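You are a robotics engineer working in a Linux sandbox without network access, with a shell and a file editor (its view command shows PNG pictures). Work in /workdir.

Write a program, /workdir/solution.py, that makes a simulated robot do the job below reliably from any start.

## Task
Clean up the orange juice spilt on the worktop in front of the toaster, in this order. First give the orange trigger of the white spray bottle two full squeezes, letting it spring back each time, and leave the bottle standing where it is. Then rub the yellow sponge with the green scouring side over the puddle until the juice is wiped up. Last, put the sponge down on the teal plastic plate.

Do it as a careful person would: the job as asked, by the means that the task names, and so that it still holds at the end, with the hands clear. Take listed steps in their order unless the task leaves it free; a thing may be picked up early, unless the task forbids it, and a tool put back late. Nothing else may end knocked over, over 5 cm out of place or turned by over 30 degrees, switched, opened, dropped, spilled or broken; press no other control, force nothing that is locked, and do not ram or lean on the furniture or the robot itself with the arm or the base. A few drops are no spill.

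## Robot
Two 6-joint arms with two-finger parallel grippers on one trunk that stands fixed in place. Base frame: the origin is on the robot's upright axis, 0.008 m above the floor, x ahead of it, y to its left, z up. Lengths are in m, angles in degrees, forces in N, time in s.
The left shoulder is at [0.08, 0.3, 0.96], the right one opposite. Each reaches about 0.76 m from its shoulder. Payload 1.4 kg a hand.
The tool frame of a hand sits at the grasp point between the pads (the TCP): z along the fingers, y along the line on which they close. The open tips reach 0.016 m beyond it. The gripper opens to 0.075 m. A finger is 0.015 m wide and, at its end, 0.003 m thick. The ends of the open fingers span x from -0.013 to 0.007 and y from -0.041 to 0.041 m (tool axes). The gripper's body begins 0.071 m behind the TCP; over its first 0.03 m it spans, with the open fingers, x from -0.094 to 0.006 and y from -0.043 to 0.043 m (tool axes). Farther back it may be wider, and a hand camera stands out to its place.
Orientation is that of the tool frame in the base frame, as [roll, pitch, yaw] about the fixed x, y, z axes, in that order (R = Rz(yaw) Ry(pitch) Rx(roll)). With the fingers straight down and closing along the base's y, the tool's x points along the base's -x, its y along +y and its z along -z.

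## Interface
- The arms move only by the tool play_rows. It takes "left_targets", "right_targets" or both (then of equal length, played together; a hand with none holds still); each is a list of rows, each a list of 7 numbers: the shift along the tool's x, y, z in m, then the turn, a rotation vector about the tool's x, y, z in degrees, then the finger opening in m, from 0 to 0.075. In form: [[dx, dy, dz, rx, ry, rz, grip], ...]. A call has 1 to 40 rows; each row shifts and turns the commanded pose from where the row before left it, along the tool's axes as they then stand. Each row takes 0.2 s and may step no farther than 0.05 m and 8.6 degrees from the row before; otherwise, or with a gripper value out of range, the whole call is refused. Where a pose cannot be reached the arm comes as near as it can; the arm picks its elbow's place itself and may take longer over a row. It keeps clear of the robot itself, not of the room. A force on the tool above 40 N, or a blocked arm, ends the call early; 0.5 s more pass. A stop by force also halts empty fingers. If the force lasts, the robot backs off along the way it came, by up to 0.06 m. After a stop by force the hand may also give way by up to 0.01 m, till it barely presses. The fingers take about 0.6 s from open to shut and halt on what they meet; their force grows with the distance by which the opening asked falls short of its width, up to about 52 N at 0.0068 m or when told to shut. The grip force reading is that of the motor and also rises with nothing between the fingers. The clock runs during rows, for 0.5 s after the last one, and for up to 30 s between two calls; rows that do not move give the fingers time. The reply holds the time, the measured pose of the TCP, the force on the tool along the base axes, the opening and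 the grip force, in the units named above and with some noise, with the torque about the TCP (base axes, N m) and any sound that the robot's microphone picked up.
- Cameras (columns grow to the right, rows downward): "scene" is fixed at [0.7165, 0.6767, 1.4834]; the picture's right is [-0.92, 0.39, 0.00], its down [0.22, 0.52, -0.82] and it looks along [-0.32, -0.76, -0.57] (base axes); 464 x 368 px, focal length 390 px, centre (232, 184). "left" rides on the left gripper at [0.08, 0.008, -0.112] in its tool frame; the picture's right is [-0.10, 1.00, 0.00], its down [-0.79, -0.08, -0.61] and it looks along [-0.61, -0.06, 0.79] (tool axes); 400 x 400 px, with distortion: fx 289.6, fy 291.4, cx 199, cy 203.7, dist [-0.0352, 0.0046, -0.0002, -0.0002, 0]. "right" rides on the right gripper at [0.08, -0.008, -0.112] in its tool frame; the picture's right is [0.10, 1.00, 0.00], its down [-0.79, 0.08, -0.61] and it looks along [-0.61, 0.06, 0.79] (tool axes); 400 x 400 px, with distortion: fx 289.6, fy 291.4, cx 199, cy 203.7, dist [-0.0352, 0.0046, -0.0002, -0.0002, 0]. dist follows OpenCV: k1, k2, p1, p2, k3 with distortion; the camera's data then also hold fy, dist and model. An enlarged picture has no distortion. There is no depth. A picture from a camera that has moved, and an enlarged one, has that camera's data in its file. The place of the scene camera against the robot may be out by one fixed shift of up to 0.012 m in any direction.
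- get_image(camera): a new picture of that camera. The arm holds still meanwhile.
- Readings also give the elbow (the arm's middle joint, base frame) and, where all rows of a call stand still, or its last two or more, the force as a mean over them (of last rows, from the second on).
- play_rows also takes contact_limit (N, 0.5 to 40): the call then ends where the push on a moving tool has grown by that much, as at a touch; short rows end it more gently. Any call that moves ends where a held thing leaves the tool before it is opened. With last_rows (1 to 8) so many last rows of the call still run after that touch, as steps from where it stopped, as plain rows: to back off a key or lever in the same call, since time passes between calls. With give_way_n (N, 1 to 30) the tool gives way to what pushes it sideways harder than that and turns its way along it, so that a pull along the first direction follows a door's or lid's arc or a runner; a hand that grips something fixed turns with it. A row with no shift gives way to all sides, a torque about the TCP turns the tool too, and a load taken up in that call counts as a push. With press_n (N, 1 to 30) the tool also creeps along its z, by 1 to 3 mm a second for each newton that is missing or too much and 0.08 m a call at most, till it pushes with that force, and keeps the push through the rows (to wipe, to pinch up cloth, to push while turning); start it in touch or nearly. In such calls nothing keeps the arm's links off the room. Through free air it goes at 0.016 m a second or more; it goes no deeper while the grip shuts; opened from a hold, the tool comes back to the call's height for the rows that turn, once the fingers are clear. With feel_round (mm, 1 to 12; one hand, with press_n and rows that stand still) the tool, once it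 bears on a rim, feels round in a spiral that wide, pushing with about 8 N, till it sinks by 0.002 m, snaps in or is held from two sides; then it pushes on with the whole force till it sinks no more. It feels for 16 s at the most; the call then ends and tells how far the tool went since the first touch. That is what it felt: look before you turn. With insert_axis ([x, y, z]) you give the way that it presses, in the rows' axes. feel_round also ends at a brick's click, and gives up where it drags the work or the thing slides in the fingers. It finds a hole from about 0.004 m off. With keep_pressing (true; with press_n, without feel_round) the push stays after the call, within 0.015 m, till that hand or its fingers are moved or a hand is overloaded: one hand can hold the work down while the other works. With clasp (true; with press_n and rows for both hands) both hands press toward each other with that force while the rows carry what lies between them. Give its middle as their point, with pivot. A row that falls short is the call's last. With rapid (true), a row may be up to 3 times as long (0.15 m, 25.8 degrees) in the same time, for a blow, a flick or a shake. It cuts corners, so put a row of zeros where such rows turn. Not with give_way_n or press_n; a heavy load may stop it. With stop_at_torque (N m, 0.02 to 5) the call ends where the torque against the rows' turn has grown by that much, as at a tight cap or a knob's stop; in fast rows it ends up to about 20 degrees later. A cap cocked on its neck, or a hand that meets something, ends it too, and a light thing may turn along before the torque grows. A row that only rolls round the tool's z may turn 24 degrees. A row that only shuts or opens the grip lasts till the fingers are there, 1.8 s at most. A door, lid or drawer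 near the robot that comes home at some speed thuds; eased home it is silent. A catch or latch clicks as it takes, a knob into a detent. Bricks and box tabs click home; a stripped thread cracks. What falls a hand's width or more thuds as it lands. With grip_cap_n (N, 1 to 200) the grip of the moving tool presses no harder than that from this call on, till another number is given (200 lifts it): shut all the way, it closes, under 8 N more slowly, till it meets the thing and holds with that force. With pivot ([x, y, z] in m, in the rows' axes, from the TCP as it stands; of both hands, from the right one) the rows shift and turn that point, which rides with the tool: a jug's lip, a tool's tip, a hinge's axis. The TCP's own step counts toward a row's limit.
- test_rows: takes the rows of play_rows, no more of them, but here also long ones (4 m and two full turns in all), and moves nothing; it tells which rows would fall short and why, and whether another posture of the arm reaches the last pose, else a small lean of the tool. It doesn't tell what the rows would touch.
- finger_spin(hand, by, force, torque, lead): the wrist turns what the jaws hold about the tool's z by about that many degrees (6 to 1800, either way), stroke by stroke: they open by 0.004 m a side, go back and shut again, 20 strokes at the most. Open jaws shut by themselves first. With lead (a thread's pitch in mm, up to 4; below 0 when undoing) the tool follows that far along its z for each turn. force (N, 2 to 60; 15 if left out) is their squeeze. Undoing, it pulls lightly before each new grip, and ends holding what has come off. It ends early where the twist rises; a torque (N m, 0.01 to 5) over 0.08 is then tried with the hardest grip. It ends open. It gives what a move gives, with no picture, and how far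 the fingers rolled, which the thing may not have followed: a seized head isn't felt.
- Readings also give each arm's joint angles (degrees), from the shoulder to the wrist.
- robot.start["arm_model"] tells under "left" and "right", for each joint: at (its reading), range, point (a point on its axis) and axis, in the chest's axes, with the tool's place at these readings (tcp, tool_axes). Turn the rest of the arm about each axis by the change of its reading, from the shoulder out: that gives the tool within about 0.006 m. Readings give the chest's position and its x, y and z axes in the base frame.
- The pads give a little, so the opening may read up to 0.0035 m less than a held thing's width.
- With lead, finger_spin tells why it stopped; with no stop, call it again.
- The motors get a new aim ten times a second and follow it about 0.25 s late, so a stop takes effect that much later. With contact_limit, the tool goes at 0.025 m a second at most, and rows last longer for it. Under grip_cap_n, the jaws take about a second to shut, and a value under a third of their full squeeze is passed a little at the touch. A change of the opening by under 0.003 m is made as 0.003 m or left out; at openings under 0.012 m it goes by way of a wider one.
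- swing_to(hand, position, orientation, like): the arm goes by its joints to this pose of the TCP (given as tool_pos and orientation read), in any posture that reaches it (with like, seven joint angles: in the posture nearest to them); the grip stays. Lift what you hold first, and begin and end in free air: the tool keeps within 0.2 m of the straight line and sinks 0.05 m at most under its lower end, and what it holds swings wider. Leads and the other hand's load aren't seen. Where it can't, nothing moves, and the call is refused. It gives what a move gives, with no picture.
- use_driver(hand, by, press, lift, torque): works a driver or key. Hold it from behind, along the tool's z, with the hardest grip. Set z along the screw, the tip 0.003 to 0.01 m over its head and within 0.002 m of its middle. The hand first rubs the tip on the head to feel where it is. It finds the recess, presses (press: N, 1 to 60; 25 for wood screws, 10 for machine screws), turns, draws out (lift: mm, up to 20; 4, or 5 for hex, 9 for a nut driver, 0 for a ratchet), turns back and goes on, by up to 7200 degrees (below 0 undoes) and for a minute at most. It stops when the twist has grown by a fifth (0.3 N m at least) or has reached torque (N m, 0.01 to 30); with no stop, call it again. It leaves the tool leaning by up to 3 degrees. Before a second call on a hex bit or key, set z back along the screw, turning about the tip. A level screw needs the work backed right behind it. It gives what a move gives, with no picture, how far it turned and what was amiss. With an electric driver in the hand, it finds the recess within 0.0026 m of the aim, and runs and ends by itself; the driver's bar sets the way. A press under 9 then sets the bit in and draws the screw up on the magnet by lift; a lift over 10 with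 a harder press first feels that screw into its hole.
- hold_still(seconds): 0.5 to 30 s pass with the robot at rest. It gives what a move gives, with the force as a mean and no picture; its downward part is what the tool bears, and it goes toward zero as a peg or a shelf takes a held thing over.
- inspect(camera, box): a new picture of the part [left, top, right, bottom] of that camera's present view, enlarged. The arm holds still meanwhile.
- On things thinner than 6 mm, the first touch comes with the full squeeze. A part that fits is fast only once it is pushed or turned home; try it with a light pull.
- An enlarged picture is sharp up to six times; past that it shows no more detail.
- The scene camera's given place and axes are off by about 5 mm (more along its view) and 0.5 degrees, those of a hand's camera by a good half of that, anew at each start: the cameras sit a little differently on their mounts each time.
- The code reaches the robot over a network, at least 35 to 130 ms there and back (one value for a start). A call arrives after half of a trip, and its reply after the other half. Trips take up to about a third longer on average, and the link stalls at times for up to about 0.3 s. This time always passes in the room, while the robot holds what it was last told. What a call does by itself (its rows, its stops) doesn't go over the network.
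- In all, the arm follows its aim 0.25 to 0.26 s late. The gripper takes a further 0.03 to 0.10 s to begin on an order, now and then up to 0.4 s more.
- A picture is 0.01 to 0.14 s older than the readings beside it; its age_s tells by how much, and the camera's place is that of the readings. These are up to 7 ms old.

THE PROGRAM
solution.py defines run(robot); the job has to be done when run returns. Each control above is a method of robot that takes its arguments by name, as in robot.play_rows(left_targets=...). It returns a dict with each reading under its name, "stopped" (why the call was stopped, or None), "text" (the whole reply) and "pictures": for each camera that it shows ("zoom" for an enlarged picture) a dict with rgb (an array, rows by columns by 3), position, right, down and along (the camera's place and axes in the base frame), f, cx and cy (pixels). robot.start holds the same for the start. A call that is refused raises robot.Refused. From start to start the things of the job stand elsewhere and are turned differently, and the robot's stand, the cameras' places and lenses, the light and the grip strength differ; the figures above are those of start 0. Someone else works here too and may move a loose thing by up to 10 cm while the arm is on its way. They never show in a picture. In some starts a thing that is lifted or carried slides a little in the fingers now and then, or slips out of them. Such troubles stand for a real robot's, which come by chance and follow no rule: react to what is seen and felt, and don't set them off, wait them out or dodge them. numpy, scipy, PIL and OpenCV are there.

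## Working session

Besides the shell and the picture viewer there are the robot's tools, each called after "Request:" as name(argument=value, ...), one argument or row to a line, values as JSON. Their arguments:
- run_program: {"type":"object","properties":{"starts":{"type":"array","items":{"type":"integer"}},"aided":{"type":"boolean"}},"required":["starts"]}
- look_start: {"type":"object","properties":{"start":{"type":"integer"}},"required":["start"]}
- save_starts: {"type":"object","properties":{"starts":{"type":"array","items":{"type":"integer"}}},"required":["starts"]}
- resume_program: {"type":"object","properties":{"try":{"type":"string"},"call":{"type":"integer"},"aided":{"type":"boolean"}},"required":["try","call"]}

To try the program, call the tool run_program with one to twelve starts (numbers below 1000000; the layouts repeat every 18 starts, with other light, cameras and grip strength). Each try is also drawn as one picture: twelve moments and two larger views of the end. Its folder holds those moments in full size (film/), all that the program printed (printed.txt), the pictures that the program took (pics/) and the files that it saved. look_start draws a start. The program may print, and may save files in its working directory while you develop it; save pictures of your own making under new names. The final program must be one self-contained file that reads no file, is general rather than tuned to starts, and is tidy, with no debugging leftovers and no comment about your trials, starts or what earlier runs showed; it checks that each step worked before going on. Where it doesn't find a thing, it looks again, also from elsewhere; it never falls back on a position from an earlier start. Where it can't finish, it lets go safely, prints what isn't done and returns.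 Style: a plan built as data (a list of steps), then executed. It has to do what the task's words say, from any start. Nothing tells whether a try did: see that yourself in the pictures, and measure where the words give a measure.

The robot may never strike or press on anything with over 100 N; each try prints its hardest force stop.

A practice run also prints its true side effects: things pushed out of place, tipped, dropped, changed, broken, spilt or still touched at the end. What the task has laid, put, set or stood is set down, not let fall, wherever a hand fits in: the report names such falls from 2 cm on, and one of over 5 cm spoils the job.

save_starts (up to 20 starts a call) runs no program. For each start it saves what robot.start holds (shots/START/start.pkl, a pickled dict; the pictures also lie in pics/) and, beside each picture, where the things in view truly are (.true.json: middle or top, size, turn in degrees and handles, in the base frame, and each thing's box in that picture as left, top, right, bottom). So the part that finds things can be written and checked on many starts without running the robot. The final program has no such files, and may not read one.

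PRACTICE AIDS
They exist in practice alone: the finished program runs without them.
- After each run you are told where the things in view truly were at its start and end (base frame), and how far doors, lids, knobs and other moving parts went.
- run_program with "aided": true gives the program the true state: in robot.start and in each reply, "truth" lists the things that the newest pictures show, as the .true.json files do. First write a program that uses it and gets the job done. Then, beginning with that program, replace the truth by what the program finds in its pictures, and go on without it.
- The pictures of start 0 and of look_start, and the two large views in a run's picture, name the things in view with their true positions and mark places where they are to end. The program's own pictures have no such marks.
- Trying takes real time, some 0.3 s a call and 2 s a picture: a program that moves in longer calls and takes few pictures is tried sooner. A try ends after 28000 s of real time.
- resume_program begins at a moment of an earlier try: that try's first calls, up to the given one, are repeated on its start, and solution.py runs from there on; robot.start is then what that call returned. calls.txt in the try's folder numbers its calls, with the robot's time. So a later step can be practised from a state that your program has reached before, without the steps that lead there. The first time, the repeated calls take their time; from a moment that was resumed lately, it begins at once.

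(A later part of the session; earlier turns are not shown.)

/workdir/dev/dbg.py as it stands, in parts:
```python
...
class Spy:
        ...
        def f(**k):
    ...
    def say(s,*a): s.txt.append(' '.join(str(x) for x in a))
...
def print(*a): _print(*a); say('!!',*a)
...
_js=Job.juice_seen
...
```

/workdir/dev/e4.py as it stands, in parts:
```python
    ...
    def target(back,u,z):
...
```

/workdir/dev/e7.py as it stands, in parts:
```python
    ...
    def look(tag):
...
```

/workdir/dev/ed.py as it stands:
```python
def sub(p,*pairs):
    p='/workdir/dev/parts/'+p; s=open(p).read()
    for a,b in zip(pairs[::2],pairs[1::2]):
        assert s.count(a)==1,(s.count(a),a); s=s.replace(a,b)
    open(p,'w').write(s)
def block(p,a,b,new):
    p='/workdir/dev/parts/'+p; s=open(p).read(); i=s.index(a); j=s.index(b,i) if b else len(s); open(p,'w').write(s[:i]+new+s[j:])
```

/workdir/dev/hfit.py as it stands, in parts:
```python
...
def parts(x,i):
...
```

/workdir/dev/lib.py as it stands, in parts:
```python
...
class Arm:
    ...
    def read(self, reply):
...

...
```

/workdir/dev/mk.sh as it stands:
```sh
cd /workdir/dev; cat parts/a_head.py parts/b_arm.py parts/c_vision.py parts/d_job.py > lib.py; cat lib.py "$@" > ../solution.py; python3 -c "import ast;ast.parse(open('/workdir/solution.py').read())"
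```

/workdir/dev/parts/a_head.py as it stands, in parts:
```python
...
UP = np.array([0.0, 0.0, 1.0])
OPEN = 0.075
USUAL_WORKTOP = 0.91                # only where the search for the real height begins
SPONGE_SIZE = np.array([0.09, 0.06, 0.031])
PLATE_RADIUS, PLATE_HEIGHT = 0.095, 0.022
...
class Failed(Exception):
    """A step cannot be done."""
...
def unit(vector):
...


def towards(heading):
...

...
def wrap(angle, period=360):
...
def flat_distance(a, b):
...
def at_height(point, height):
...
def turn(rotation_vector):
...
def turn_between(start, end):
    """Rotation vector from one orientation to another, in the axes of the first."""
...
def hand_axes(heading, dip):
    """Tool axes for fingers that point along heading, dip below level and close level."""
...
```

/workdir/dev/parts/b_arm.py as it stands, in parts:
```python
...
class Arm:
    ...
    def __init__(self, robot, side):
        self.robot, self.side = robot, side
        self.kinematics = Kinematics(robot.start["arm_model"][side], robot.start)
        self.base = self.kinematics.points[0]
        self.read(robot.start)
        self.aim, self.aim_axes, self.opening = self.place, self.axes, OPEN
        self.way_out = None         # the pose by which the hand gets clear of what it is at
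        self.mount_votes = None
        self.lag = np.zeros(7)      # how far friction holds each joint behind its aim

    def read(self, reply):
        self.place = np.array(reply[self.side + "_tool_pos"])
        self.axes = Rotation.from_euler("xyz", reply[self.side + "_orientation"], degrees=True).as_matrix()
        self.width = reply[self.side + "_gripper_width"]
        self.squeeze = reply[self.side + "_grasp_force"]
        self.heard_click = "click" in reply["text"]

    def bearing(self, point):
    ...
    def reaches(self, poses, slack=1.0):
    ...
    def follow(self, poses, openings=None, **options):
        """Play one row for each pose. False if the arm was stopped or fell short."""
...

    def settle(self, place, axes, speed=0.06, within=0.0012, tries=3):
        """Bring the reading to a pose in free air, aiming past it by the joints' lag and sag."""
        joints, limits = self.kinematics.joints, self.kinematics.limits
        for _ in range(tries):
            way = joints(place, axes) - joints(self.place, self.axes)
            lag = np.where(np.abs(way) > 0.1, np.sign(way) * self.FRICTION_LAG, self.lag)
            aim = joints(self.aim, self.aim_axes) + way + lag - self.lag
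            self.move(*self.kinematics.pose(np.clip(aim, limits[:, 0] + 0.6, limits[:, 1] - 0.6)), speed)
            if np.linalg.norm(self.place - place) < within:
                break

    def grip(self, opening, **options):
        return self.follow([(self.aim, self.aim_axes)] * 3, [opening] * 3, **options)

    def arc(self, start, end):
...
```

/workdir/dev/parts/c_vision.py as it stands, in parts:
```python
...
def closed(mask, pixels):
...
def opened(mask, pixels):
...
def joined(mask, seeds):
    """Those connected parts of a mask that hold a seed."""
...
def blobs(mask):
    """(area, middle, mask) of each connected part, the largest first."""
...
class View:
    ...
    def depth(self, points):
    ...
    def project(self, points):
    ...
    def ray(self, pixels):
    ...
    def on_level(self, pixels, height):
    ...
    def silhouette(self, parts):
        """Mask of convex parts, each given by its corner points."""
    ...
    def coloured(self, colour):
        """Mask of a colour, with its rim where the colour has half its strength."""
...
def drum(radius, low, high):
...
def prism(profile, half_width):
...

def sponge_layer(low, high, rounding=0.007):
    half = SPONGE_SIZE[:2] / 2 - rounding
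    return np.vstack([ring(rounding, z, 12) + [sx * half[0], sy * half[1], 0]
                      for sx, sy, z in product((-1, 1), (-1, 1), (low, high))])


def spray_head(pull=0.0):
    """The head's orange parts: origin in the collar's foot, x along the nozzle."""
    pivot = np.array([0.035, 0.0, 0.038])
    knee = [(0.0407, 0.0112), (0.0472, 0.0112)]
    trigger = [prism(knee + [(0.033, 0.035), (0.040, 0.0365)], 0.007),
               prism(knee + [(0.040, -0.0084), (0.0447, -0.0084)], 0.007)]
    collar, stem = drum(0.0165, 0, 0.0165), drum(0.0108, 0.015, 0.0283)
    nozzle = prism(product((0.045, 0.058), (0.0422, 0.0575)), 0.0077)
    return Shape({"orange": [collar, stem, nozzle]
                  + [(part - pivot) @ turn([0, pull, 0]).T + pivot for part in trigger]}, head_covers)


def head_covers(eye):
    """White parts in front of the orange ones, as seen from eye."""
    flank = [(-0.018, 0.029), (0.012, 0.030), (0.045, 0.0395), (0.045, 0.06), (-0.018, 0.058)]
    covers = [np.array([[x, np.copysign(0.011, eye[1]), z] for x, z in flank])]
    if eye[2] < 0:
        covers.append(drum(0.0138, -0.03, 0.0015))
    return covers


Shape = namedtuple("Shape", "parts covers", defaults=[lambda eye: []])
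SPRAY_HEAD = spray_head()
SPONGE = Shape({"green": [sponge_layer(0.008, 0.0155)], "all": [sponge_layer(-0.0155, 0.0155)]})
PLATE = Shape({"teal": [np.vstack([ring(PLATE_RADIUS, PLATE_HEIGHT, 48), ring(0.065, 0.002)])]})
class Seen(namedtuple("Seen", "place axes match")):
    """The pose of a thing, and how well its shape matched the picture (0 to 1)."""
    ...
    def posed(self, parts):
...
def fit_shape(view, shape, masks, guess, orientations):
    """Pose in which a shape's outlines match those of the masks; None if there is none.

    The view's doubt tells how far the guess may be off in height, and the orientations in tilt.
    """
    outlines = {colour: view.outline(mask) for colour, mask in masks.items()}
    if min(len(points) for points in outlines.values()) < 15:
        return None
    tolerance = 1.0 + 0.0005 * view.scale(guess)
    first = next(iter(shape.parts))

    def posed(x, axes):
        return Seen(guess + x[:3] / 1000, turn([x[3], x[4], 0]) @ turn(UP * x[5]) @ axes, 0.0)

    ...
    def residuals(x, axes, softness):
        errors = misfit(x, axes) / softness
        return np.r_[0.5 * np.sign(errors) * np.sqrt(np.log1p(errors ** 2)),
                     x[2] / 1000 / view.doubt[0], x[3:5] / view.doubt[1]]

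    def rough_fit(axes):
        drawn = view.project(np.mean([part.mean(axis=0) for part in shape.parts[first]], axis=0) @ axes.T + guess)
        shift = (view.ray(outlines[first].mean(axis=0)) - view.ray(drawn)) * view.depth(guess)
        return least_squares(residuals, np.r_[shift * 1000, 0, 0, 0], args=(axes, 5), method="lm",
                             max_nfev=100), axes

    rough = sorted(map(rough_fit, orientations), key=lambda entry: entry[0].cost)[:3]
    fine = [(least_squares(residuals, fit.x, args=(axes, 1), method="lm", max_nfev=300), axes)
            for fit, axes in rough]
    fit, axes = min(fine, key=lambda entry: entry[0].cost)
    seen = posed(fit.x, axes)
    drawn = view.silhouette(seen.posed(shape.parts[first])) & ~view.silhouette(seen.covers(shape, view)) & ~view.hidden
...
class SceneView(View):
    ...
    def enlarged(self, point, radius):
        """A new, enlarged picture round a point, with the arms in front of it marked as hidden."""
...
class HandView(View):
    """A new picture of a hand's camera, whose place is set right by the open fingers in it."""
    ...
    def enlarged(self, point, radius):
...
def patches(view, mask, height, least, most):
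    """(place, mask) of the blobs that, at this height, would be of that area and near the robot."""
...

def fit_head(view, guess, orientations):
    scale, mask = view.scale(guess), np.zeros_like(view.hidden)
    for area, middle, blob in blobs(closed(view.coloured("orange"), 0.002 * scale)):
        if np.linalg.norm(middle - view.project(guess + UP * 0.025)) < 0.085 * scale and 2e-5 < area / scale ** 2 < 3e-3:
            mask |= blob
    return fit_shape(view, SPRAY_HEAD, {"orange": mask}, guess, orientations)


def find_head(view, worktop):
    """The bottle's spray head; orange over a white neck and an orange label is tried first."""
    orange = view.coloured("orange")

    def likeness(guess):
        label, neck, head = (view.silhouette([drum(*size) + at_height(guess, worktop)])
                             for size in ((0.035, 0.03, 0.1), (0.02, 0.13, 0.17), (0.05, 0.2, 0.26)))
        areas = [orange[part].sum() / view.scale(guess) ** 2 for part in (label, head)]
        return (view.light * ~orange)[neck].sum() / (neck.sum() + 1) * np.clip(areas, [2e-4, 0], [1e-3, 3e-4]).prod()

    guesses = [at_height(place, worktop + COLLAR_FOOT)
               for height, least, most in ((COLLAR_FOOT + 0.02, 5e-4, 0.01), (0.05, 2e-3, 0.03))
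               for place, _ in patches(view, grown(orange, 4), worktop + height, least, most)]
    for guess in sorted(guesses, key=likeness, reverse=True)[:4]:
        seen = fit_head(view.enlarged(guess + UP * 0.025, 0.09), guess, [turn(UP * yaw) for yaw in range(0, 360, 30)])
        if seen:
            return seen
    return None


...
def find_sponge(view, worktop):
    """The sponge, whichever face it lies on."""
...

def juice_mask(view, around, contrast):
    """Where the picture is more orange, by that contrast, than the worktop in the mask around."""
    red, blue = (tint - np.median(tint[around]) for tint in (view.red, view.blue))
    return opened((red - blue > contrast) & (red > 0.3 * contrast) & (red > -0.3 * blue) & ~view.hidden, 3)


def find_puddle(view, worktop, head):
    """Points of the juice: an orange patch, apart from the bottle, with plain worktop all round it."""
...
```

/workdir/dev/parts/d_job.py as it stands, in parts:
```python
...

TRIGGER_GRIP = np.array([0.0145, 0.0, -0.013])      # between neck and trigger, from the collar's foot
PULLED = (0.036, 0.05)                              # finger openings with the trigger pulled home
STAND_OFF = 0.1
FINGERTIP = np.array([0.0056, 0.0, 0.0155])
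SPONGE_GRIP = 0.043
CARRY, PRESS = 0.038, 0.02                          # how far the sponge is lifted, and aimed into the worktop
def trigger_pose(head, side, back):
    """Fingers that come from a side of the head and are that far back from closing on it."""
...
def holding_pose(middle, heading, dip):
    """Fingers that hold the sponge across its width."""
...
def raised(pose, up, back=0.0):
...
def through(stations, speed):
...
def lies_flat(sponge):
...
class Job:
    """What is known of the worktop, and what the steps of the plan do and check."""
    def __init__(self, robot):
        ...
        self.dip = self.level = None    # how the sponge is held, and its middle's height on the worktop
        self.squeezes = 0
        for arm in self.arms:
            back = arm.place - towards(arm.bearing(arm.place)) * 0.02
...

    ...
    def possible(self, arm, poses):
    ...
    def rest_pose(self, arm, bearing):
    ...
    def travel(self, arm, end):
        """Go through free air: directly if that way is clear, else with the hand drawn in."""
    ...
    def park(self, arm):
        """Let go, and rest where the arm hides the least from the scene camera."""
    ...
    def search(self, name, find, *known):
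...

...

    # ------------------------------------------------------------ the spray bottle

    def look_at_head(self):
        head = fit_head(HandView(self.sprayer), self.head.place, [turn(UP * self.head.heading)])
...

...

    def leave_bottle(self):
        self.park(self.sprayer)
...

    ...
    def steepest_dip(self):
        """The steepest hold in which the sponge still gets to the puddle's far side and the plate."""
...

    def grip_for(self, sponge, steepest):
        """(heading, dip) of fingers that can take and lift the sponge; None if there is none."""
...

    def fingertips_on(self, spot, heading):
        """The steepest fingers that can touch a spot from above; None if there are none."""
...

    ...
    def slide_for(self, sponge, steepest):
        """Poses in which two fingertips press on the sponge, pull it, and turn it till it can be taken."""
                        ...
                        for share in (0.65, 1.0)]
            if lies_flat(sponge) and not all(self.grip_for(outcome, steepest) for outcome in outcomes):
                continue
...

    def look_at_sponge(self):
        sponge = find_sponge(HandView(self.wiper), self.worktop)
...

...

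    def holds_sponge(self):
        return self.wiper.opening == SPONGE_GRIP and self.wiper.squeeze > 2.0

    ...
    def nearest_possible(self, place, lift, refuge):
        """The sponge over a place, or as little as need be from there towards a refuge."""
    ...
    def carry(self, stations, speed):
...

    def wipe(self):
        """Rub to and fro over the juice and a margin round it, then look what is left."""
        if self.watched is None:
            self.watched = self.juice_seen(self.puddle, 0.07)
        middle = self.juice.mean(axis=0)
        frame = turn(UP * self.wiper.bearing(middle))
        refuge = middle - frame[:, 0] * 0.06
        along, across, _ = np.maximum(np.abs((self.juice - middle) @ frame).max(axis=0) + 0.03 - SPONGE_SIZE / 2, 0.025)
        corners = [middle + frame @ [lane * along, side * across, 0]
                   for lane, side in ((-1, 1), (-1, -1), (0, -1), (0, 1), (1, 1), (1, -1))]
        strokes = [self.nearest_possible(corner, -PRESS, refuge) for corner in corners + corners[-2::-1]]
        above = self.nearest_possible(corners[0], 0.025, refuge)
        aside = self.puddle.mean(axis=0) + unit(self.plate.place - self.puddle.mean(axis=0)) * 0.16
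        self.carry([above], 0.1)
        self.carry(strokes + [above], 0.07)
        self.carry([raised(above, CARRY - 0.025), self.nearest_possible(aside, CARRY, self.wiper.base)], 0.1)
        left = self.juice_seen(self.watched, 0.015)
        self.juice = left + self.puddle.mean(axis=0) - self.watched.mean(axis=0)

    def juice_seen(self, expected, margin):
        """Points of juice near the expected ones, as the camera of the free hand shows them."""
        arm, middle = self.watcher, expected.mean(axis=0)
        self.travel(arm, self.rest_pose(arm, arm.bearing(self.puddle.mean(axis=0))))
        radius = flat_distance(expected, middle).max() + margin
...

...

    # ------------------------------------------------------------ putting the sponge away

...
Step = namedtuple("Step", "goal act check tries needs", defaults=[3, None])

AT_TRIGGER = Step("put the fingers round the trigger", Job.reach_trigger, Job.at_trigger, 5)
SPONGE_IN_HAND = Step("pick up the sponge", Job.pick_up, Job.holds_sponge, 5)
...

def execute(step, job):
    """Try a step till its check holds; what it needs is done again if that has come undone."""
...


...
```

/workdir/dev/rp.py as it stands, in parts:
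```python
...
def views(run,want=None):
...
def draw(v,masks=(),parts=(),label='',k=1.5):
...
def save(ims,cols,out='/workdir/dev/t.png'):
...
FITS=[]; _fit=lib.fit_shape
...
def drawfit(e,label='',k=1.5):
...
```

```bash
cd /workdir/dev && python3 - <<'E'
from ed import *
sub('a_head.py','SPONGE_SIZE = np.array([0.09, 0.06, 0.031])','SPONGE_SIZE = np.array([0.095, 0.065, 0.03])')
sub('c_vision.py','rounding=0.007','rounding=0.008',
'sponge_layer(0.008, 0.0155)], "all": [sponge_layer(-0.0155, 0.0155)]','sponge_layer(0.0093, 0.0148)], "all": [sponge_layer(-0.0148, 0.0148)]',
'''    def rough_fit(axes):
        drawn = view.project(np.mean([part.mean(axis=0) for part in shape.parts[first]], axis=0) @ axes.T + guess)
        shift = (view.ray(outlines[first].mean(axis=0)) - view.ray(drawn)) * view.depth(guess)
        return least_squares(residuals, np.r_[shift * 1000, 0, 0, 0], args=(axes, 5), method="lm",
                             max_nfev=100), axes

    rough = sorted(map(rough_fit, orientations), key=lambda entry: entry[0].cost)[:3]
    fine = [(least_squares(residuals, fit.x, args=(axes, 1), method="lm", max_nfev=300), axes)
            for fit, axes in rough]
    fit, axes = min(fine, key=lambda entry: entry[0].cost)
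''','''    def solve(x, axes, softness, rounds):
        return least_squares(residuals, x, args=(axes, softness), method="lm", max_nfev=rounds), axes

    def rough_fit(axes):
        drawn = view.project(np.mean([part.mean(axis=0) for part in shape.parts[first]], axis=0) @ axes.T + guess)
        shift = (view.ray(outlines[first].mean(axis=0)) - view.ray(drawn)) * view.depth(guess)
        return solve(np.r_[shift * 1000, 0, 0, 0], axes, 5, 100)

    rough = sorted(map(rough_fit, orientations), key=lambda entry: entry[0].cost)[:3]
    rough.append(solve(np.zeros(6), orientations[0], 3, 100))
    fit, axes = min((solve(fit.x, axes, 1, 300) for fit, axes in rough), key=lambda entry: entry[0].cost)
''','''x[3:5] / view.doubt[1]]''','''x[3:5] / view.doubt[1], x[5] / (4 * len(orientations) ** 2)]''',
'''    The view's doubt tells how far the guess may be off in height, and the orientations in tilt.
''','''    The view's doubt tells how far the guess may be off in height, and the orientations in tilt.
    The fewer orientations there are to try, the more their headings are trusted.
''')
block('c_vision.py','def spray_head','def head_covers','')
sub('c_vision.py','''    """White parts in front of the orange ones, as seen from eye."""''','''    """The head's white parts in front of its orange ones, as seen from eye."""''',
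'SPRAY_HEAD = spray_head()\n','''# The spray head's origin lies in the foot of its collar, with x along the nozzle.
TRIGGER = [prism([(0.0407, 0.0112), (0.0472, 0.0112), *end], 0.007)
           for end in ([(0.033, 0.035), (0.040, 0.0365)], [(0.040, -0.0084), (0.0447, -0.0084)])]
NOZZLE = prism(product((0.045, 0.058), (0.0422, 0.0575)), 0.0077)
SPRAY_HEAD = Shape({"orange": [drum(0.0165, 0, 0.0165), drum(0.0108, 0.015, 0.0283), NOZZLE, *TRIGGER]}, head_covers)
''')
E
sh mk.sh dbg.py; cat > q6.py <<'E'
from rp import *
import re,os
ims=[]
for run in sorted(os.listdir('/workdir/runs')):
    if run[:3] not in sys.argv[1:]: continue
    T=open(f'/workdir/runs/{run}/trace.txt').read().split('\n'); want={}
    for a,b in zip(T,T[1:]):
        m=re.match(r'#(\d+) (get_image|inspect)',a); k=re.match(r'   > fit (spray bottle) (.) \[(.*?)\] yaw (\S+) up \[(.*?)\] m (\S+)',b)
        if m and k: want[int(m[1])]=k
    out=[]
    for i,v in views(run,sorted(want)):
        k=want[i]
        if k[2]=='S': prev=Seen(np.array([float(x) for x in k[3].split()]),turn(UP*float(k[4])),1)
        FITS.clear(); s=fit_head(v,prev.place,[turn(UP*prev.heading)]); f=FITS[0][3]
        tip=v.silhouette(f.posed(TRIGGER[1:]))&~v.hidden
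        out.append(f'{k[2]}{i}:{k[6]}>{f.match:.2f}/{f.heading:.0f}/{v.coloured("orange")[tip].mean():.1f}'); prev=s or prev
        if f.match<.8: ims.append(drawfit(FITS[0],f'{run} {i}',1))
    print(run,*out)
save(ims[:16],4)
E
python3 q6.py 013 014
```

```text
013_start0 S10:0.96>0.96/49/0.9 S13:0.96>0.96/49/0.9 H16:0.95>0.94/48/0.9 H19:0.94>0.92/48/0.9 H23:0.94>0.92/48/0.9 H25:0.61>0.86/47/0.9 S30:0.96>0.96/49/0.9 H33:0.92>0.91/49/0.9 H37:0.94>0.92/48/0.9 H41:0.94>0.92/48/0.9 H44:0.67>0.93/48/0.9 H47:0.68>0.90/49/0.9 H53:0.58>0.81/51/0.9 H59:0.82>0.95/51/1.0 S64:0.95>0.95/53/0.9
013_start17 S11:0.73>0.76/44/0.9 S14:0.74>0.76/44/0.9 H16:0.94>0.92/43/0.9 H20:0.91>0.92/43/0.9 H24:0.94>0.93/43/0.9 H28:0.85>0.90/43/0.9 H31:0.79>0.93/44/0.9 H37:0.83>0.91/46/0.8 S41:0.77>0.95/48/0.9
013_start9 S11:0.95>0.96/48/0.9 S14:0.95>0.96/48/0.9 H17:0.95>0.92/46/0.9 H20:0.9>0.92/46/0.9 H24:0.56>0.83/46/0.9 S29:0.95>0.96/48/0.9 H32:0.94>0.94/47/0.9 H36:0.91>0.92/46/0.9 H38:0.88>0.92/46/0.9 H41:0.7>0.88/46/0.9 H44:0.73>0.90/47/0.9 H49:0.65>0.84/49/0.9 H54:0.78>0.90/53/0.9 H60:0.78>0.90/55/0.9 S65:0.95>0.95/58/0.9
014_start0 S10:0.95>0.96/49/0.9 S13:0.95>0.96/49/0.9 H16:0.92>0.92/49/0.9 H19:0.92>0.92/48/0.9 H22:0.92>0.92/47/0.9 H27:0.85>0.85/47/0.9 H31:0.87>0.87/47/0.9 H34:0.91>0.91/49/0.9 H39:0.94>0.93/52/0.9 S44:0.95>0.95/54/0.9
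014_start11 S10:0.41>0.41/-127/0.5 S11:0.25>0.40/-136/0.5 S12:0.94>0.94/46/0.9 S15:0.41>0.41/-127/0.5 S16:0.27>0.40/-136/0.5 S17:0.94>0.94/46/0.9 H20:0.89>0.88/48/0.9 H25:0.89>0.89/46/0.9 H32:0.89>0.89/46/0.9 H35:0.91>0.91/45/0.9 H37:0.92>0.92/45/0.9 H40:0.87>0.87/44/1.0 S45:0.41>0.41/-127/0.5 S46:0.25>0.34/62/0.5 S47:0.94>0.95/46/0.9 H50:0.88>0.87/48/0.9 H53:0.93>0.92/46/0.9 H57:0.9>0.90/46/0.9 H60:0.92>0.92/45/0.9 H63:0.92>0.92/44/0.9 H70:0.93>0.93/45/0.9 S75:0.41>0.41/-127/0.5 S76:0.25>0.40/-136/0.5 S77:0.93>0.94/47/0.9
014_start17 S11:0.75>0.75/44/0.9 S14:0.75>0.75/44/0.9 H16:0.92>0.92/43/0.9 H18:0.92>0.92/43/0.9 H25:0.93>0.93/43/0.9 H28:0.91>0.91/43/0.9 H31:0.6>0.92/43/0.8 H35:0.6>0.92/43/0.9 H38:0.22>0.82/42/0.9
014_start2 S11:0.95>0.95/52/0.9 S14:0.95>0.95/52/0.9 H17:0.91>0.90/54/0.8 H20:0.92>0.93/52/0.9 H23:0.93>0.93/53/0.9 H25:0.93>0.93/52/0.9 H28:0.61>0.92/52/0.9 H33:0.61>0.94/52/0.9 S38:0.95>0.95/54/0.9 H41:0.9>0.90/56/0.9 H44:0.92>0.92/54/0.9 H47:0.92>0.92/53/0.9 H51:0.9>0.90/53/0.9 H54:0.91>0.91/54/0.9 S59:0.95>0.95/54/0.9 H62:0.88>0.89/57/0.8 H65:0.94>0.93/54/0.9 H68:0.92>0.92/54/0.9 H70:0.94>0.94/54/0.9 H73:0.94>0.94/54/0.9 S78:0.95>0.95/55/0.9
014_start26 S10:0.92>0.93/89/0.9 S13:0.92>0.93/88/0.9 H16:0.9>0.90/87/0.8 H19:0.85>0.85/86/0.9 H21:0.93>0.93/86/0.9 H23:0.93>0.93/87/0.9 H26:0.91>0.91/87/0.9 H29:0.93>0.93/87/0.9 H34:0.93>0.93/88/0.9 S39:0.92>0.93/89/0.9
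014_start9 S11:0.95>0.97/47/0.9 S14:0.95>0.97/47/0.9 H17:0.93>0.93/46/0.9 H20:0.93>0.93/46/0.9 H22:0.93>0.93/46/0.9 H25:0.91>0.91/46/0.9 H28:0.89>0.89/46/0.9 H31:0.89>0.89/46/0.9 H35:0.91>0.90/47/0.9 S40:0.95>0.96/49/0.9
```

View /workdir/dev/t.png

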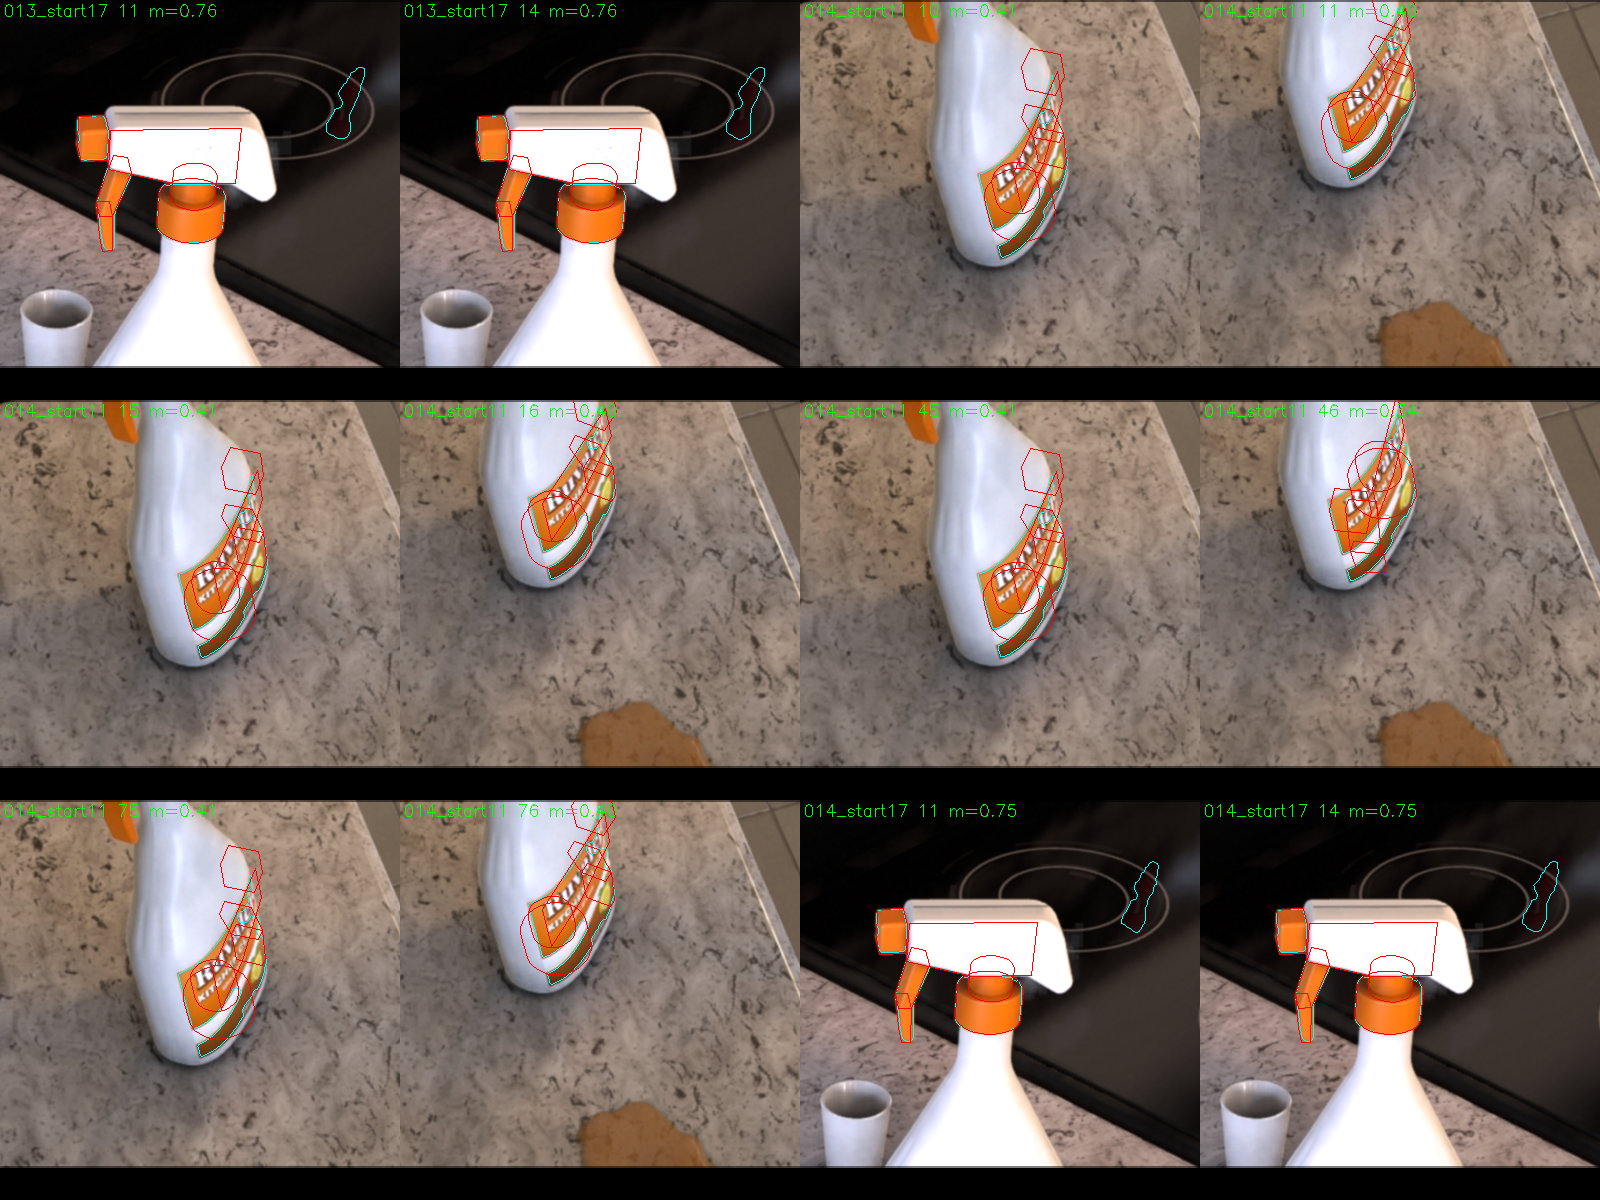

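```bash
cd /workdir/dev && python3 - <<'E'
from ed import *
block('c_vision.py','def fit_head','def find_head','''def fit_head(view, guess, orientations):
    scale, mask = view.scale(guess), np.zeros_like(view.hidden)
    for area, middle, blob in blobs(closed(view.coloured("orange"), 0.002 * scale)):
        if np.linalg.norm(middle - view.project(guess + UP * 0.025)) < 0.085 * scale and 2e-5 < area / scale ** 2 < 3e-3:
            mask |= blob
    mask = joined(mask, view.red > 0.6 * (view.red * mask).max())
    return fit_shape(view, SPRAY_HEAD, {"orange": mask}, guess, orientations)


''')
sub('c_vision.py','''        return (view.light * ~orange)[neck].sum() / (neck.sum() + 1) * np.clip(areas, [2e-4, 0], [1e-3, 3e-4]).prod()
''','''        whiteness = (view.light * ~orange)[neck].sum() / (neck.sum() + 1)
        return whiteness ** 4 * np.clip(areas, [2e-4, 0], [1e-3, 3e-4]).prod()
''','reverse=True)[:4]','reverse=True)[:5]')
sub('b_arm.py','''        self.heard_click = "click" in reply["text"]
''','''        self.clicks += "click" in reply["text"]
''','''        self.read(robot.start)
''','''        self.clicks = 0
        self.read(robot.start)
''')
block('d_job.py','    def look_at_head','    def leave_bottle','''    def look_at_head(self, leeway=0.015):
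        """Find the head with the hand's camera, and see whether the trigger is at rest."""
        view = HandView(self.sprayer)
        head = fit_head(view, self.head.place, [turn(UP * self.head.heading)])
        self.in_sight = head is not None and flat_distance(head.place, self.head.place) < leeway
        if not self.in_sight:
            raise Failed("the spray head is not where it was seen")
        tip = view.silhouette(head.posed(TRIGGER[1:])) & ~view.hidden
        self.head, self.sprung_back = head, view.coloured("orange")[tip].sum() > 0.5 * tip.sum()

    def reach_head(self):
        """Come from the side, with the arm that can do so best."""
        def ease(way):
            slack = min(way[0].kinematics.slack(*trigger_pose(self.head, way[1], back)) for back in (STAND_OFF, 0))
            return min(slack, 22) - 10 * flat_distance(way[0].base, self.head.place)

        self.park(self.sprayer)
        self.head = self.search("spray bottle", find_head)
        arm, side = self.sprayer, self.side = max(product(self.arms, (-90, 90)), key=ease)
        if not arm.reaches([trigger_pose(self.head, side, back) for back in (STAND_OFF, 0)]):
            raise Failed("the trigger is out of reach")
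        self.travel(arm, trigger_pose(self.head, side, STAND_OFF))
        self.look_at_head(leeway=0.06)
        arm.way_out = trigger_pose(self.head, side, STAND_OFF)
        arm.home_in(lambda: trigger_pose(self.head, side, 0.035), self.look_at_head, (0.005, 0.003, 0.007))

    def head_in_sight(self):
        return self.in_sight

    def line_up(self):
        self.sprayer.home_in(lambda: trigger_pose(self.head, self.side, 0), self.look_at_head, TRIGGER_TOLERANCE)

    def trigger_ready(self):
        return self.sprung_back and self.sprayer.is_at(trigger_pose(self.head, self.side, 0), TRIGGER_TOLERANCE + 0.001)

    def squeeze(self):
        """Close the fingers on trigger and neck till they stall, and open them again."""
        arm, clicks = self.sprayer, self.sprayer.clicks
        self.sprung_back = False
        arm.grip(PULLED[0] - 0.006, grip_cap_n=38)
        self.squeezes += PULLED[0] < arm.width < PULLED[1] and (arm.clicks > clicks or arm.squeeze > 20)
        arm.grip(OPEN)

''')
sub('b_arm.py','''        return self.follow([(self.aim, self.aim_axes)] * 3, [opening] * 3, **options)
''','''        """Move the fingers; a stop halts them, so they get a second call then."""
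        for _ in range(2):
            if self.follow([(self.aim, self.aim_axes)] * 4, [opening] * 4, **options):
                break
''','''    def grip(''','''    def is_at(self, pose, tolerance):
        """Whether the hand is at a pose, within a tolerance along each of the tool's axes."""
        place, axes = pose
        return (np.abs((self.place - place) @ axes) < tolerance).all() and np.linalg.norm(turn_between(self.axes, axes)) < 4

    def home_in(self, target, look, tolerance):
        """Move and look in turn, till the hand is at a target that follows what is seen."""
        for _ in range(4):
            self.settle(*target(), tolerance=0.7 * np.asarray(tolerance), tries=5)
            look()
            if self.is_at(target(), tolerance):
                break

    def grip(''','speed=0.06, within=0.0012, tries=3','tolerance=0.002, speed=0.06, tries=3','if np.linalg.norm(self.place - place) < within:','if self.is_at((place, axes), tolerance):')
sub('d_job.py','PULLED = (0.036, 0.05)                              #','TRIGGER_TOLERANCE = np.array([0.003, 0.0025, 0.003])\nPULLED = (0.036, 0.053)                             #','TRIGGER_GRIP = np.array([0.0145, 0.0, -0.013])      #','TRIGGER_GRIP = np.array([0.014, 0.0, -0.013])       #',
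'''        self.squeezes = 0
''','''        self.in_sight = self.sprung_back = False
        self.squeezes = 0
''')
block('d_job.py','    def look_at_sponge','    def holds_sponge','''    def look_at_sponge(self, leeway=0.02):
        """Find the sponge with the hand's camera; any lean that it seems to have is the hand's own."""
        arm = self.wiper
        sponge = find_sponge(HandView(arm), self.worktop)
        if not sponge or flat_distance(sponge.place, self.sponge.place) > leeway:
            raise Failed("the sponge is not where it was seen")
        tips = arm.place + arm.axes @ FINGERTIP
        righting = turn(np.degrees(np.cross(sponge.axes @ sponge.axes[2].round(), UP)))
        self.sponge = sponge._replace(place=tips + righting @ (sponge.place - tips), axes=righting @ sponge.axes)

    def slide(self, stations):
        """The soft wrist lets pressing fingers creep outward, so they are aimed that much short."""
        arm, planned = self.wiper, self.sponge.place
        arm.way_out = arm.aim, arm.aim_axes
        arm.settle(*raised(stations[0], 0.03, 0.025), tolerance=0.005, speed=0.1)
        self.look_at_sponge()
        stations = [(place + self.sponge.place - planned, axes) for place, axes in stations]
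        arm.grip(0.04)
        arm.settle(*raised(stations[0], 0.01), tolerance=0.003)
        pressed = [raised(station, -0.018, 0.008) for station in stations]
        arm.follow(through([(arm.aim, arm.aim_axes), *pressed, raised(stations[-1], 0.02)], 0.04))
        arm.grip(OPEN)

    def take(self, dip):
        """The open fingers are little wider than the sponge, so they are lined up just over it."""
        arm = self.wiper

        def hold():
            return holding_pose(self.sponge.place, self.lengthwise(self.sponge), dip)

        arm.way_out = arm.aim, arm.aim_axes
        arm.home_in(lambda: raised(hold(), 0.042, 0.015), self.look_at_sponge, 0.012)
        arm.home_in(lambda: raised(hold(), 0.028), self.look_at_sponge, (0.005, 0.0016, 0.005))
        arm.way_out = raised(hold(), 0.07, 0.035)
        arm.settle(*hold())
        if not arm.is_at(hold(), 0.008):
            raise Failed("the fingers did not get down beside the sponge")
        arm.grip(SPONGE_GRIP)
        self.dip, self.level = dip, self.sponge.place[2] + arm.place[2] - hold()[0][2]
        if self.holds_sponge():
            arm.settle(*raised((arm.place, arm.axes), 0.025), tries=1)

    def pick_up(self):
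        """Take the sponge; where it lies too far away or askew for that, slide it first."""
        arm = self.wiper
        self.park(arm)
        self.plate = self.search("plate", find_plate)
        self.sponge = self.search("sponge", find_sponge)
        steepest, place = self.steepest_dip(), self.sponge.place
        for _ in range(5):
            bearing, reach = arm.bearing(place), min(flat_distance(place, arm.base) - 0.06, 0.58)
            self.travel(arm, (at_height(arm.base + towards(bearing) * reach, self.worktop + 0.12), hand_axes(bearing, 46)))
            self.look_at_sponge(leeway=0.25)
            if dip := self.dip_for(self.sponge, steepest):
                return self.take(dip)
            self.slide(self.slide_for(self.sponge, steepest))
            place = arm.place
        raise Failed("the sponge does not come to lie where it can be taken")

''')
block('d_job.py','    def grip_for','    def fingertips_on','''    def lengthwise(self, sponge):
        bearing = self.wiper.bearing(sponge.place)
        return bearing + wrap(sponge.heading - bearing, 180)

    def dip_for(self, sponge, steepest):
        """The dip of fingers that can take and lift the sponge; None if there is none."""
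        for dip in range(steepest, 41, -2) if lies_flat(sponge) else ():
            pose = holding_pose(at_height(sponge.place, self.worktop + 0.015), self.lengthwise(sponge), dip)
            if self.possible(self.wiper, [pose, raised(pose, 0.04)]):
                return dip
        return None

''')
sub('d_job.py','self.grip_for(outcome','self.dip_for(outcome')
block('d_job.py','    def wipe(self)','    # ------------------------------------------------------------ putting the sponge away','''    def wipe(self):
        """Rub to and fro over the juice and a margin round it, then look what is left."""
        middle = self.juice.mean(axis=0)
        frame = turn(UP * self.wiper.bearing(middle))
        refuge = middle - frame[:, 0] * 0.06
        along, across, _ = np.maximum(np.abs((self.juice - middle) @ frame).max(axis=0) + 0.03 - SPONGE_SIZE / 2, 0.025)
        corners = [middle + frame @ [lane * along, side * across, 0]
                   for lane, side in ((-1, 1), (-1, -1), (0, -1), (0, 1), (1, 1), (1, -1))]
        strokes = [self.nearest_possible(corner, -PRESS, refuge) for corner in corners + corners[-2::-1]]
        above = self.nearest_possible(corners[0], 0.025, refuge)
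        aside = self.puddle.mean(axis=0) + unit(self.plate.place - self.puddle.mean(axis=0)) * 0.16
        self.carry([above], 0.1)
        self.carry(strokes + [above], 0.07)
        self.carry([raised(above, CARRY - 0.025), self.nearest_possible(aside, CARRY, self.wiper.base)], 0.1)
        was = self.watched.mean(axis=0)
        extent = flat_distance(self.watched, was).max() + 0.015
        left = [stain for stain in self.stains(was) if flat_distance(stain.mean(axis=0), was) < extent]
        self.juice = np.vstack([np.zeros((0, 3))] + left) + self.puddle.mean(axis=0) - was

    def wiped_up(self):
        return len(self.juice) == 0

''')
sub('d_job.py','''    # ------------------------------------------------------------ the spray bottle
''','''    def stains(self, place):
        """Points of each orange stain round a place, as the camera of the free hand shows them."""
        arm = self.watcher
        self.travel(arm, self.rest_pose(arm, arm.bearing(self.puddle.mean(axis=0))))
        view = HandView(arm).enlarged(place, 0.1)
        return [view.on_level(np.argwhere(stain)[:, ::-1], self.worktop)
                for _, stain in patches(view, juice_mask(view), self.worktop, 1e-5, 0.01)]

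    def watch_juice(self):
        """Note where the free hand's camera shows the puddle, so that it can tell later what is left."""
        middle = self.puddle.mean(axis=0)
        near = [stain for stain in self.stains(middle) if flat_distance(stain.mean(axis=0), middle) < 0.13]
        self.watched = max(near, key=len, default=None)

    def juice_in_sight(self):
        return self.watched is not None and np.ptp(self.watched, axis=0).max() > 0.6 * np.ptp(self.puddle, axis=0).max()

    # ------------------------------------------------------------ the spray bottle
''')
block('c_vision.py','def juice_mask','def find_puddle','''def juice_mask(view):
    """Where a picture of the worktop is more orange than most of it."""
    red, blue = (tint - np.median(tint[~view.hidden]) for tint in (view.red, view.blue))
    return opened((red - blue > 0.15) & (red > 0.045) & (red > -0.3 * blue) & ~view.hidden, 3)


''')
block('d_job.py','AT_TRIGGER = ','def execute','''BY_THE_HEAD = Step("bring a hand to the spray head", Job.reach_head, Job.head_in_sight, 5)
AT_TRIGGER = Step("put the fingers round the trigger", Job.line_up, Job.trigger_ready, 4, needs=BY_THE_HEAD)
SPRING_BACK = Step("let the trigger spring back", Job.line_up, lambda job: job.sprung_back, needs=BY_THE_HEAD)
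SPONGE_IN_HAND = Step("pick up the sponge", Job.pick_up, Job.holds_sponge, 5)
PLAN = [
    Step("raise the hands out of the way", Job.park_both, Job.hands_clear),
    Step("find the plate, the spray bottle and the juice", Job.survey, Job.surveyed, 2),
    BY_THE_HEAD,
    AT_TRIGGER,
    Step("give the trigger its first squeeze", Job.squeeze, lambda job: job.squeezes >= 1, needs=AT_TRIGGER),
    SPRING_BACK,
    Step("give the trigger its second squeeze", Job.squeeze, lambda job: job.squeezes >= 2, needs=AT_TRIGGER),
    SPRING_BACK,
    Step("leave the bottle standing", Job.leave_bottle, Job.bottle_stands),
    Step("get the juice into a hand camera's view", Job.watch_juice, Job.juice_in_sight),
    SPONGE_IN_HAND,
    Step("wipe up the juice", Job.wipe, Job.wiped_up, 6, needs=SPONGE_IN_HAND),
    Step("put the sponge down on the plate", Job.put_on_plate, Job.sponge_on_plate, 5, needs=SPONGE_IN_HAND),
    Step("take the hands clear", Job.park_both, Job.hands_clear),
]


''')
s=open('dbg.py').read(); s=s[:s.index('_js=Job')]+'''_js=Job.stains
def _js2(self,e):
    r=_js(self,e); say('   > stains',[(len(x),x.mean(0)[:2].round(3).tolist(),np.ptp(x,axis=0)[:2].round(3).tolist()) for x in r[:4]],'expected',e); return r
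Job.stains=_js2
_ls=Job.look_at_sponge
def _ls2(self,*a,**k):
    _ls(self,*a,**k); a=self.wiper; say('     tips',(turn(UP*self.lengthwise(self.sponge)).T@(a.place+a.axes@FINGERTIP-self.sponge.place)*1e3).round(1),self.sponge.place)
Job.look_at_sponge=_ls2
'''; open('dbg.py','w').write(s)
E
sh mk.sh dbg.py; grep -B1 juice ../runs/014_start{0,2,11}/trace.txt ../runs/013*/trace.txt | grep -v '^--' | grep -E 'inspect|get_image|> juice' | cut -c1-170
```

```text
../runs/014_start0/trace.txt-#60 inspect right [93, 0, 292, 198]
../runs/014_start0/trace.txt:   > juice 6803 [ 0.5061 -0.1123  0.9008] [0.1087 0.1692 0.    ] expected [ 0.5379 -0.1078  0.9008] [0.0647 0.1027 0.    ]
../runs/014_start0/trace.txt-#67 inspect right [88, 0, 311, 223]
../runs/014_start0/trace.txt:   > juice 0   expected [ 0.5061 -0.1123  0.9008] [0.1087 0.1692 0.    ]
../runs/014_start2/trace.txt-#232 inspect right [92, 0, 299, 206]
../runs/014_start2/trace.txt:   > juice 5833 [ 0.4888 -0.1134  0.9062] [0.062 0.109 0.   ] expected [ 0.5036 -0.1029  0.9062] [0.0822 0.1007 0.    ]
../runs/014_start2/trace.txt-#239 inspect right [121, 6, 266, 150]
../runs/014_start2/trace.txt:   > juice 320 [ 0.4993 -0.0537  0.9062] [0.0179 0.0153 0.    ] expected [ 0.4888 -0.1134  0.9062] [0.062 0.109 0.   ]
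../runs/014_start2/trace.txt-#245 inspect right [121, 6, 266, 150]
../runs/014_start2/trace.txt:   > juice 0   expected [ 0.4888 -0.1134  0.9062] [0.062 0.109 0.   ]
../runs/014_start11/trace.txt-#92 inspect right [88, 0, 315, 226]
../runs/014_start11/trace.txt:   > juice 6700 [ 0.4372 -0.1208  0.9287] [0.0589 0.1005 0.    ] expected [ 0.4722 -0.094   0.9287] [0.0808 0.0983 0.    ]
../runs/014_start11/trace.txt-#98 get_image right
../runs/014_start11/trace.txt:   > juice 0   expected [ 0.4372 -0.1208  0.9287] [0.0589 0.1005 0.    ]
../runs/013_start0/trace.txt-#102 inspect right [92, 0, 291, 198]
../runs/013_start0/trace.txt:   > juice 7457 [ 0.5007 -0.1045  0.9013] [0.1096 0.1679 0.    ] expected [ 0.5382 -0.107   0.9013] [0.0646 0.1016 0.    ]
../runs/013_start0/trace.txt-#109 inspect right [95, 0, 314, 219]
../runs/013_start0/trace.txt:   > juice 0   expected [ 0.5007 -0.1045  0.9013] [0.1096 0.1679 0.    ]
../runs/013_start17/trace.txt-#59 inspect right [103, 18, 285, 200]
../runs/013_start17/trace.txt:   > juice 4763 [0.5762 0.0386 0.9189] [0.084  0.1293 0.    ] expected [ 0.5386 -0.0072  0.9189] [0.0812 0.1007 0.    ]
../runs/013_start17/trace.txt-#66 inspect right [142, 63, 264, 186]
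../runs/013_start17/trace.txt:   > juice 0   expected [0.5762 0.0386 0.9189] [0.084  0.1293 0.    ]
```

```bash
cd /workdir/dev && cat > q2.py <<'E'
from rp import *
ims=[]
for run,ids in(('014_start0',[60,67]),('014_start2',[232,239,245]),('014_start11',[92,98]),('013_start17',[59,66]),('014_start9',[73]),('013_start0',[102,109])):
  for i,v in views(run,ids):
    m=juice_mask(v); P=patches(v,m,.905,1e-5,.01)
    ims.append(draw(v,[m],label=f'{run} {i}',k=1))
    t=v.red-v.blue; t-=np.median(t)
    print(run,i,[(int(b.sum()),p[:2].round(3).tolist(),round(float(np.percentile(t[b],80)),2)) for p,b in P[:5]])
save(ims,4)
E
python3 q2.py
```

```text
014_start0 60 [(6120, [0.506, -0.129], 0.42), (2610, [0.457, -0.028], 0.93)]
014_start0 67 [(1383, [0.638, 0.042], 0.92), (137, [0.582, 0.06], 0.88), (54, [0.611, 0.086], 0.9), (9, [0.629, 0.09], 0.91)]
014_start2 232 [(5876, [0.49, -0.113], 0.56), (308, [0.901, 0.177], 0.19), (35, [0.658, 0.042], 0.61)]
014_start2 239 [(332, [0.501, -0.052], 0.26), (122, [0.587, 0.086], 0.38), (78, [0.603, 0.089], 0.53), (24, [0.613, 0.103], 0.17)]
014_start2 245 [(191, [0.587, 0.084], 0.48)]
014_start11 92 [(6824, [0.467, -0.106], 0.53), (41, [0.785, 0.333], 0.26), (9, [0.807, 0.338], 0.24)]
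014_start11 98 [(3013, [0.575, -0.283], 1.32), (396, [0.496, -0.264], 1.22), (14, [0.579, -0.314], 0.59), (12, [0.547, 0.097], 0.59)]
013_start17 59 [(4804, [0.602, 0.056], 0.51), (872, [0.615, -0.123], 1.04), (720, [0.724, -0.091], 1.3), (532, [0.366, -0.062], 0.21), (186, [0.814, -0.066], 0.98)]
013_start17 66 []
014_start9 73 [(5154, [0.693, -0.033], 0.51), (732, [0.414, -0.143], 0.21), (265, [0.415, -0.097], 0.24), (165, [0.409, -0.126], 0.18), (109, [0.408, -0.094], 0.22)]
013_start0 102 [(6012, [0.505, -0.129], 0.41), (2958, [0.458, -0.028], 0.93)]
013_start0 109 [(1741, [0.611, 0.037], 0.92)]
```

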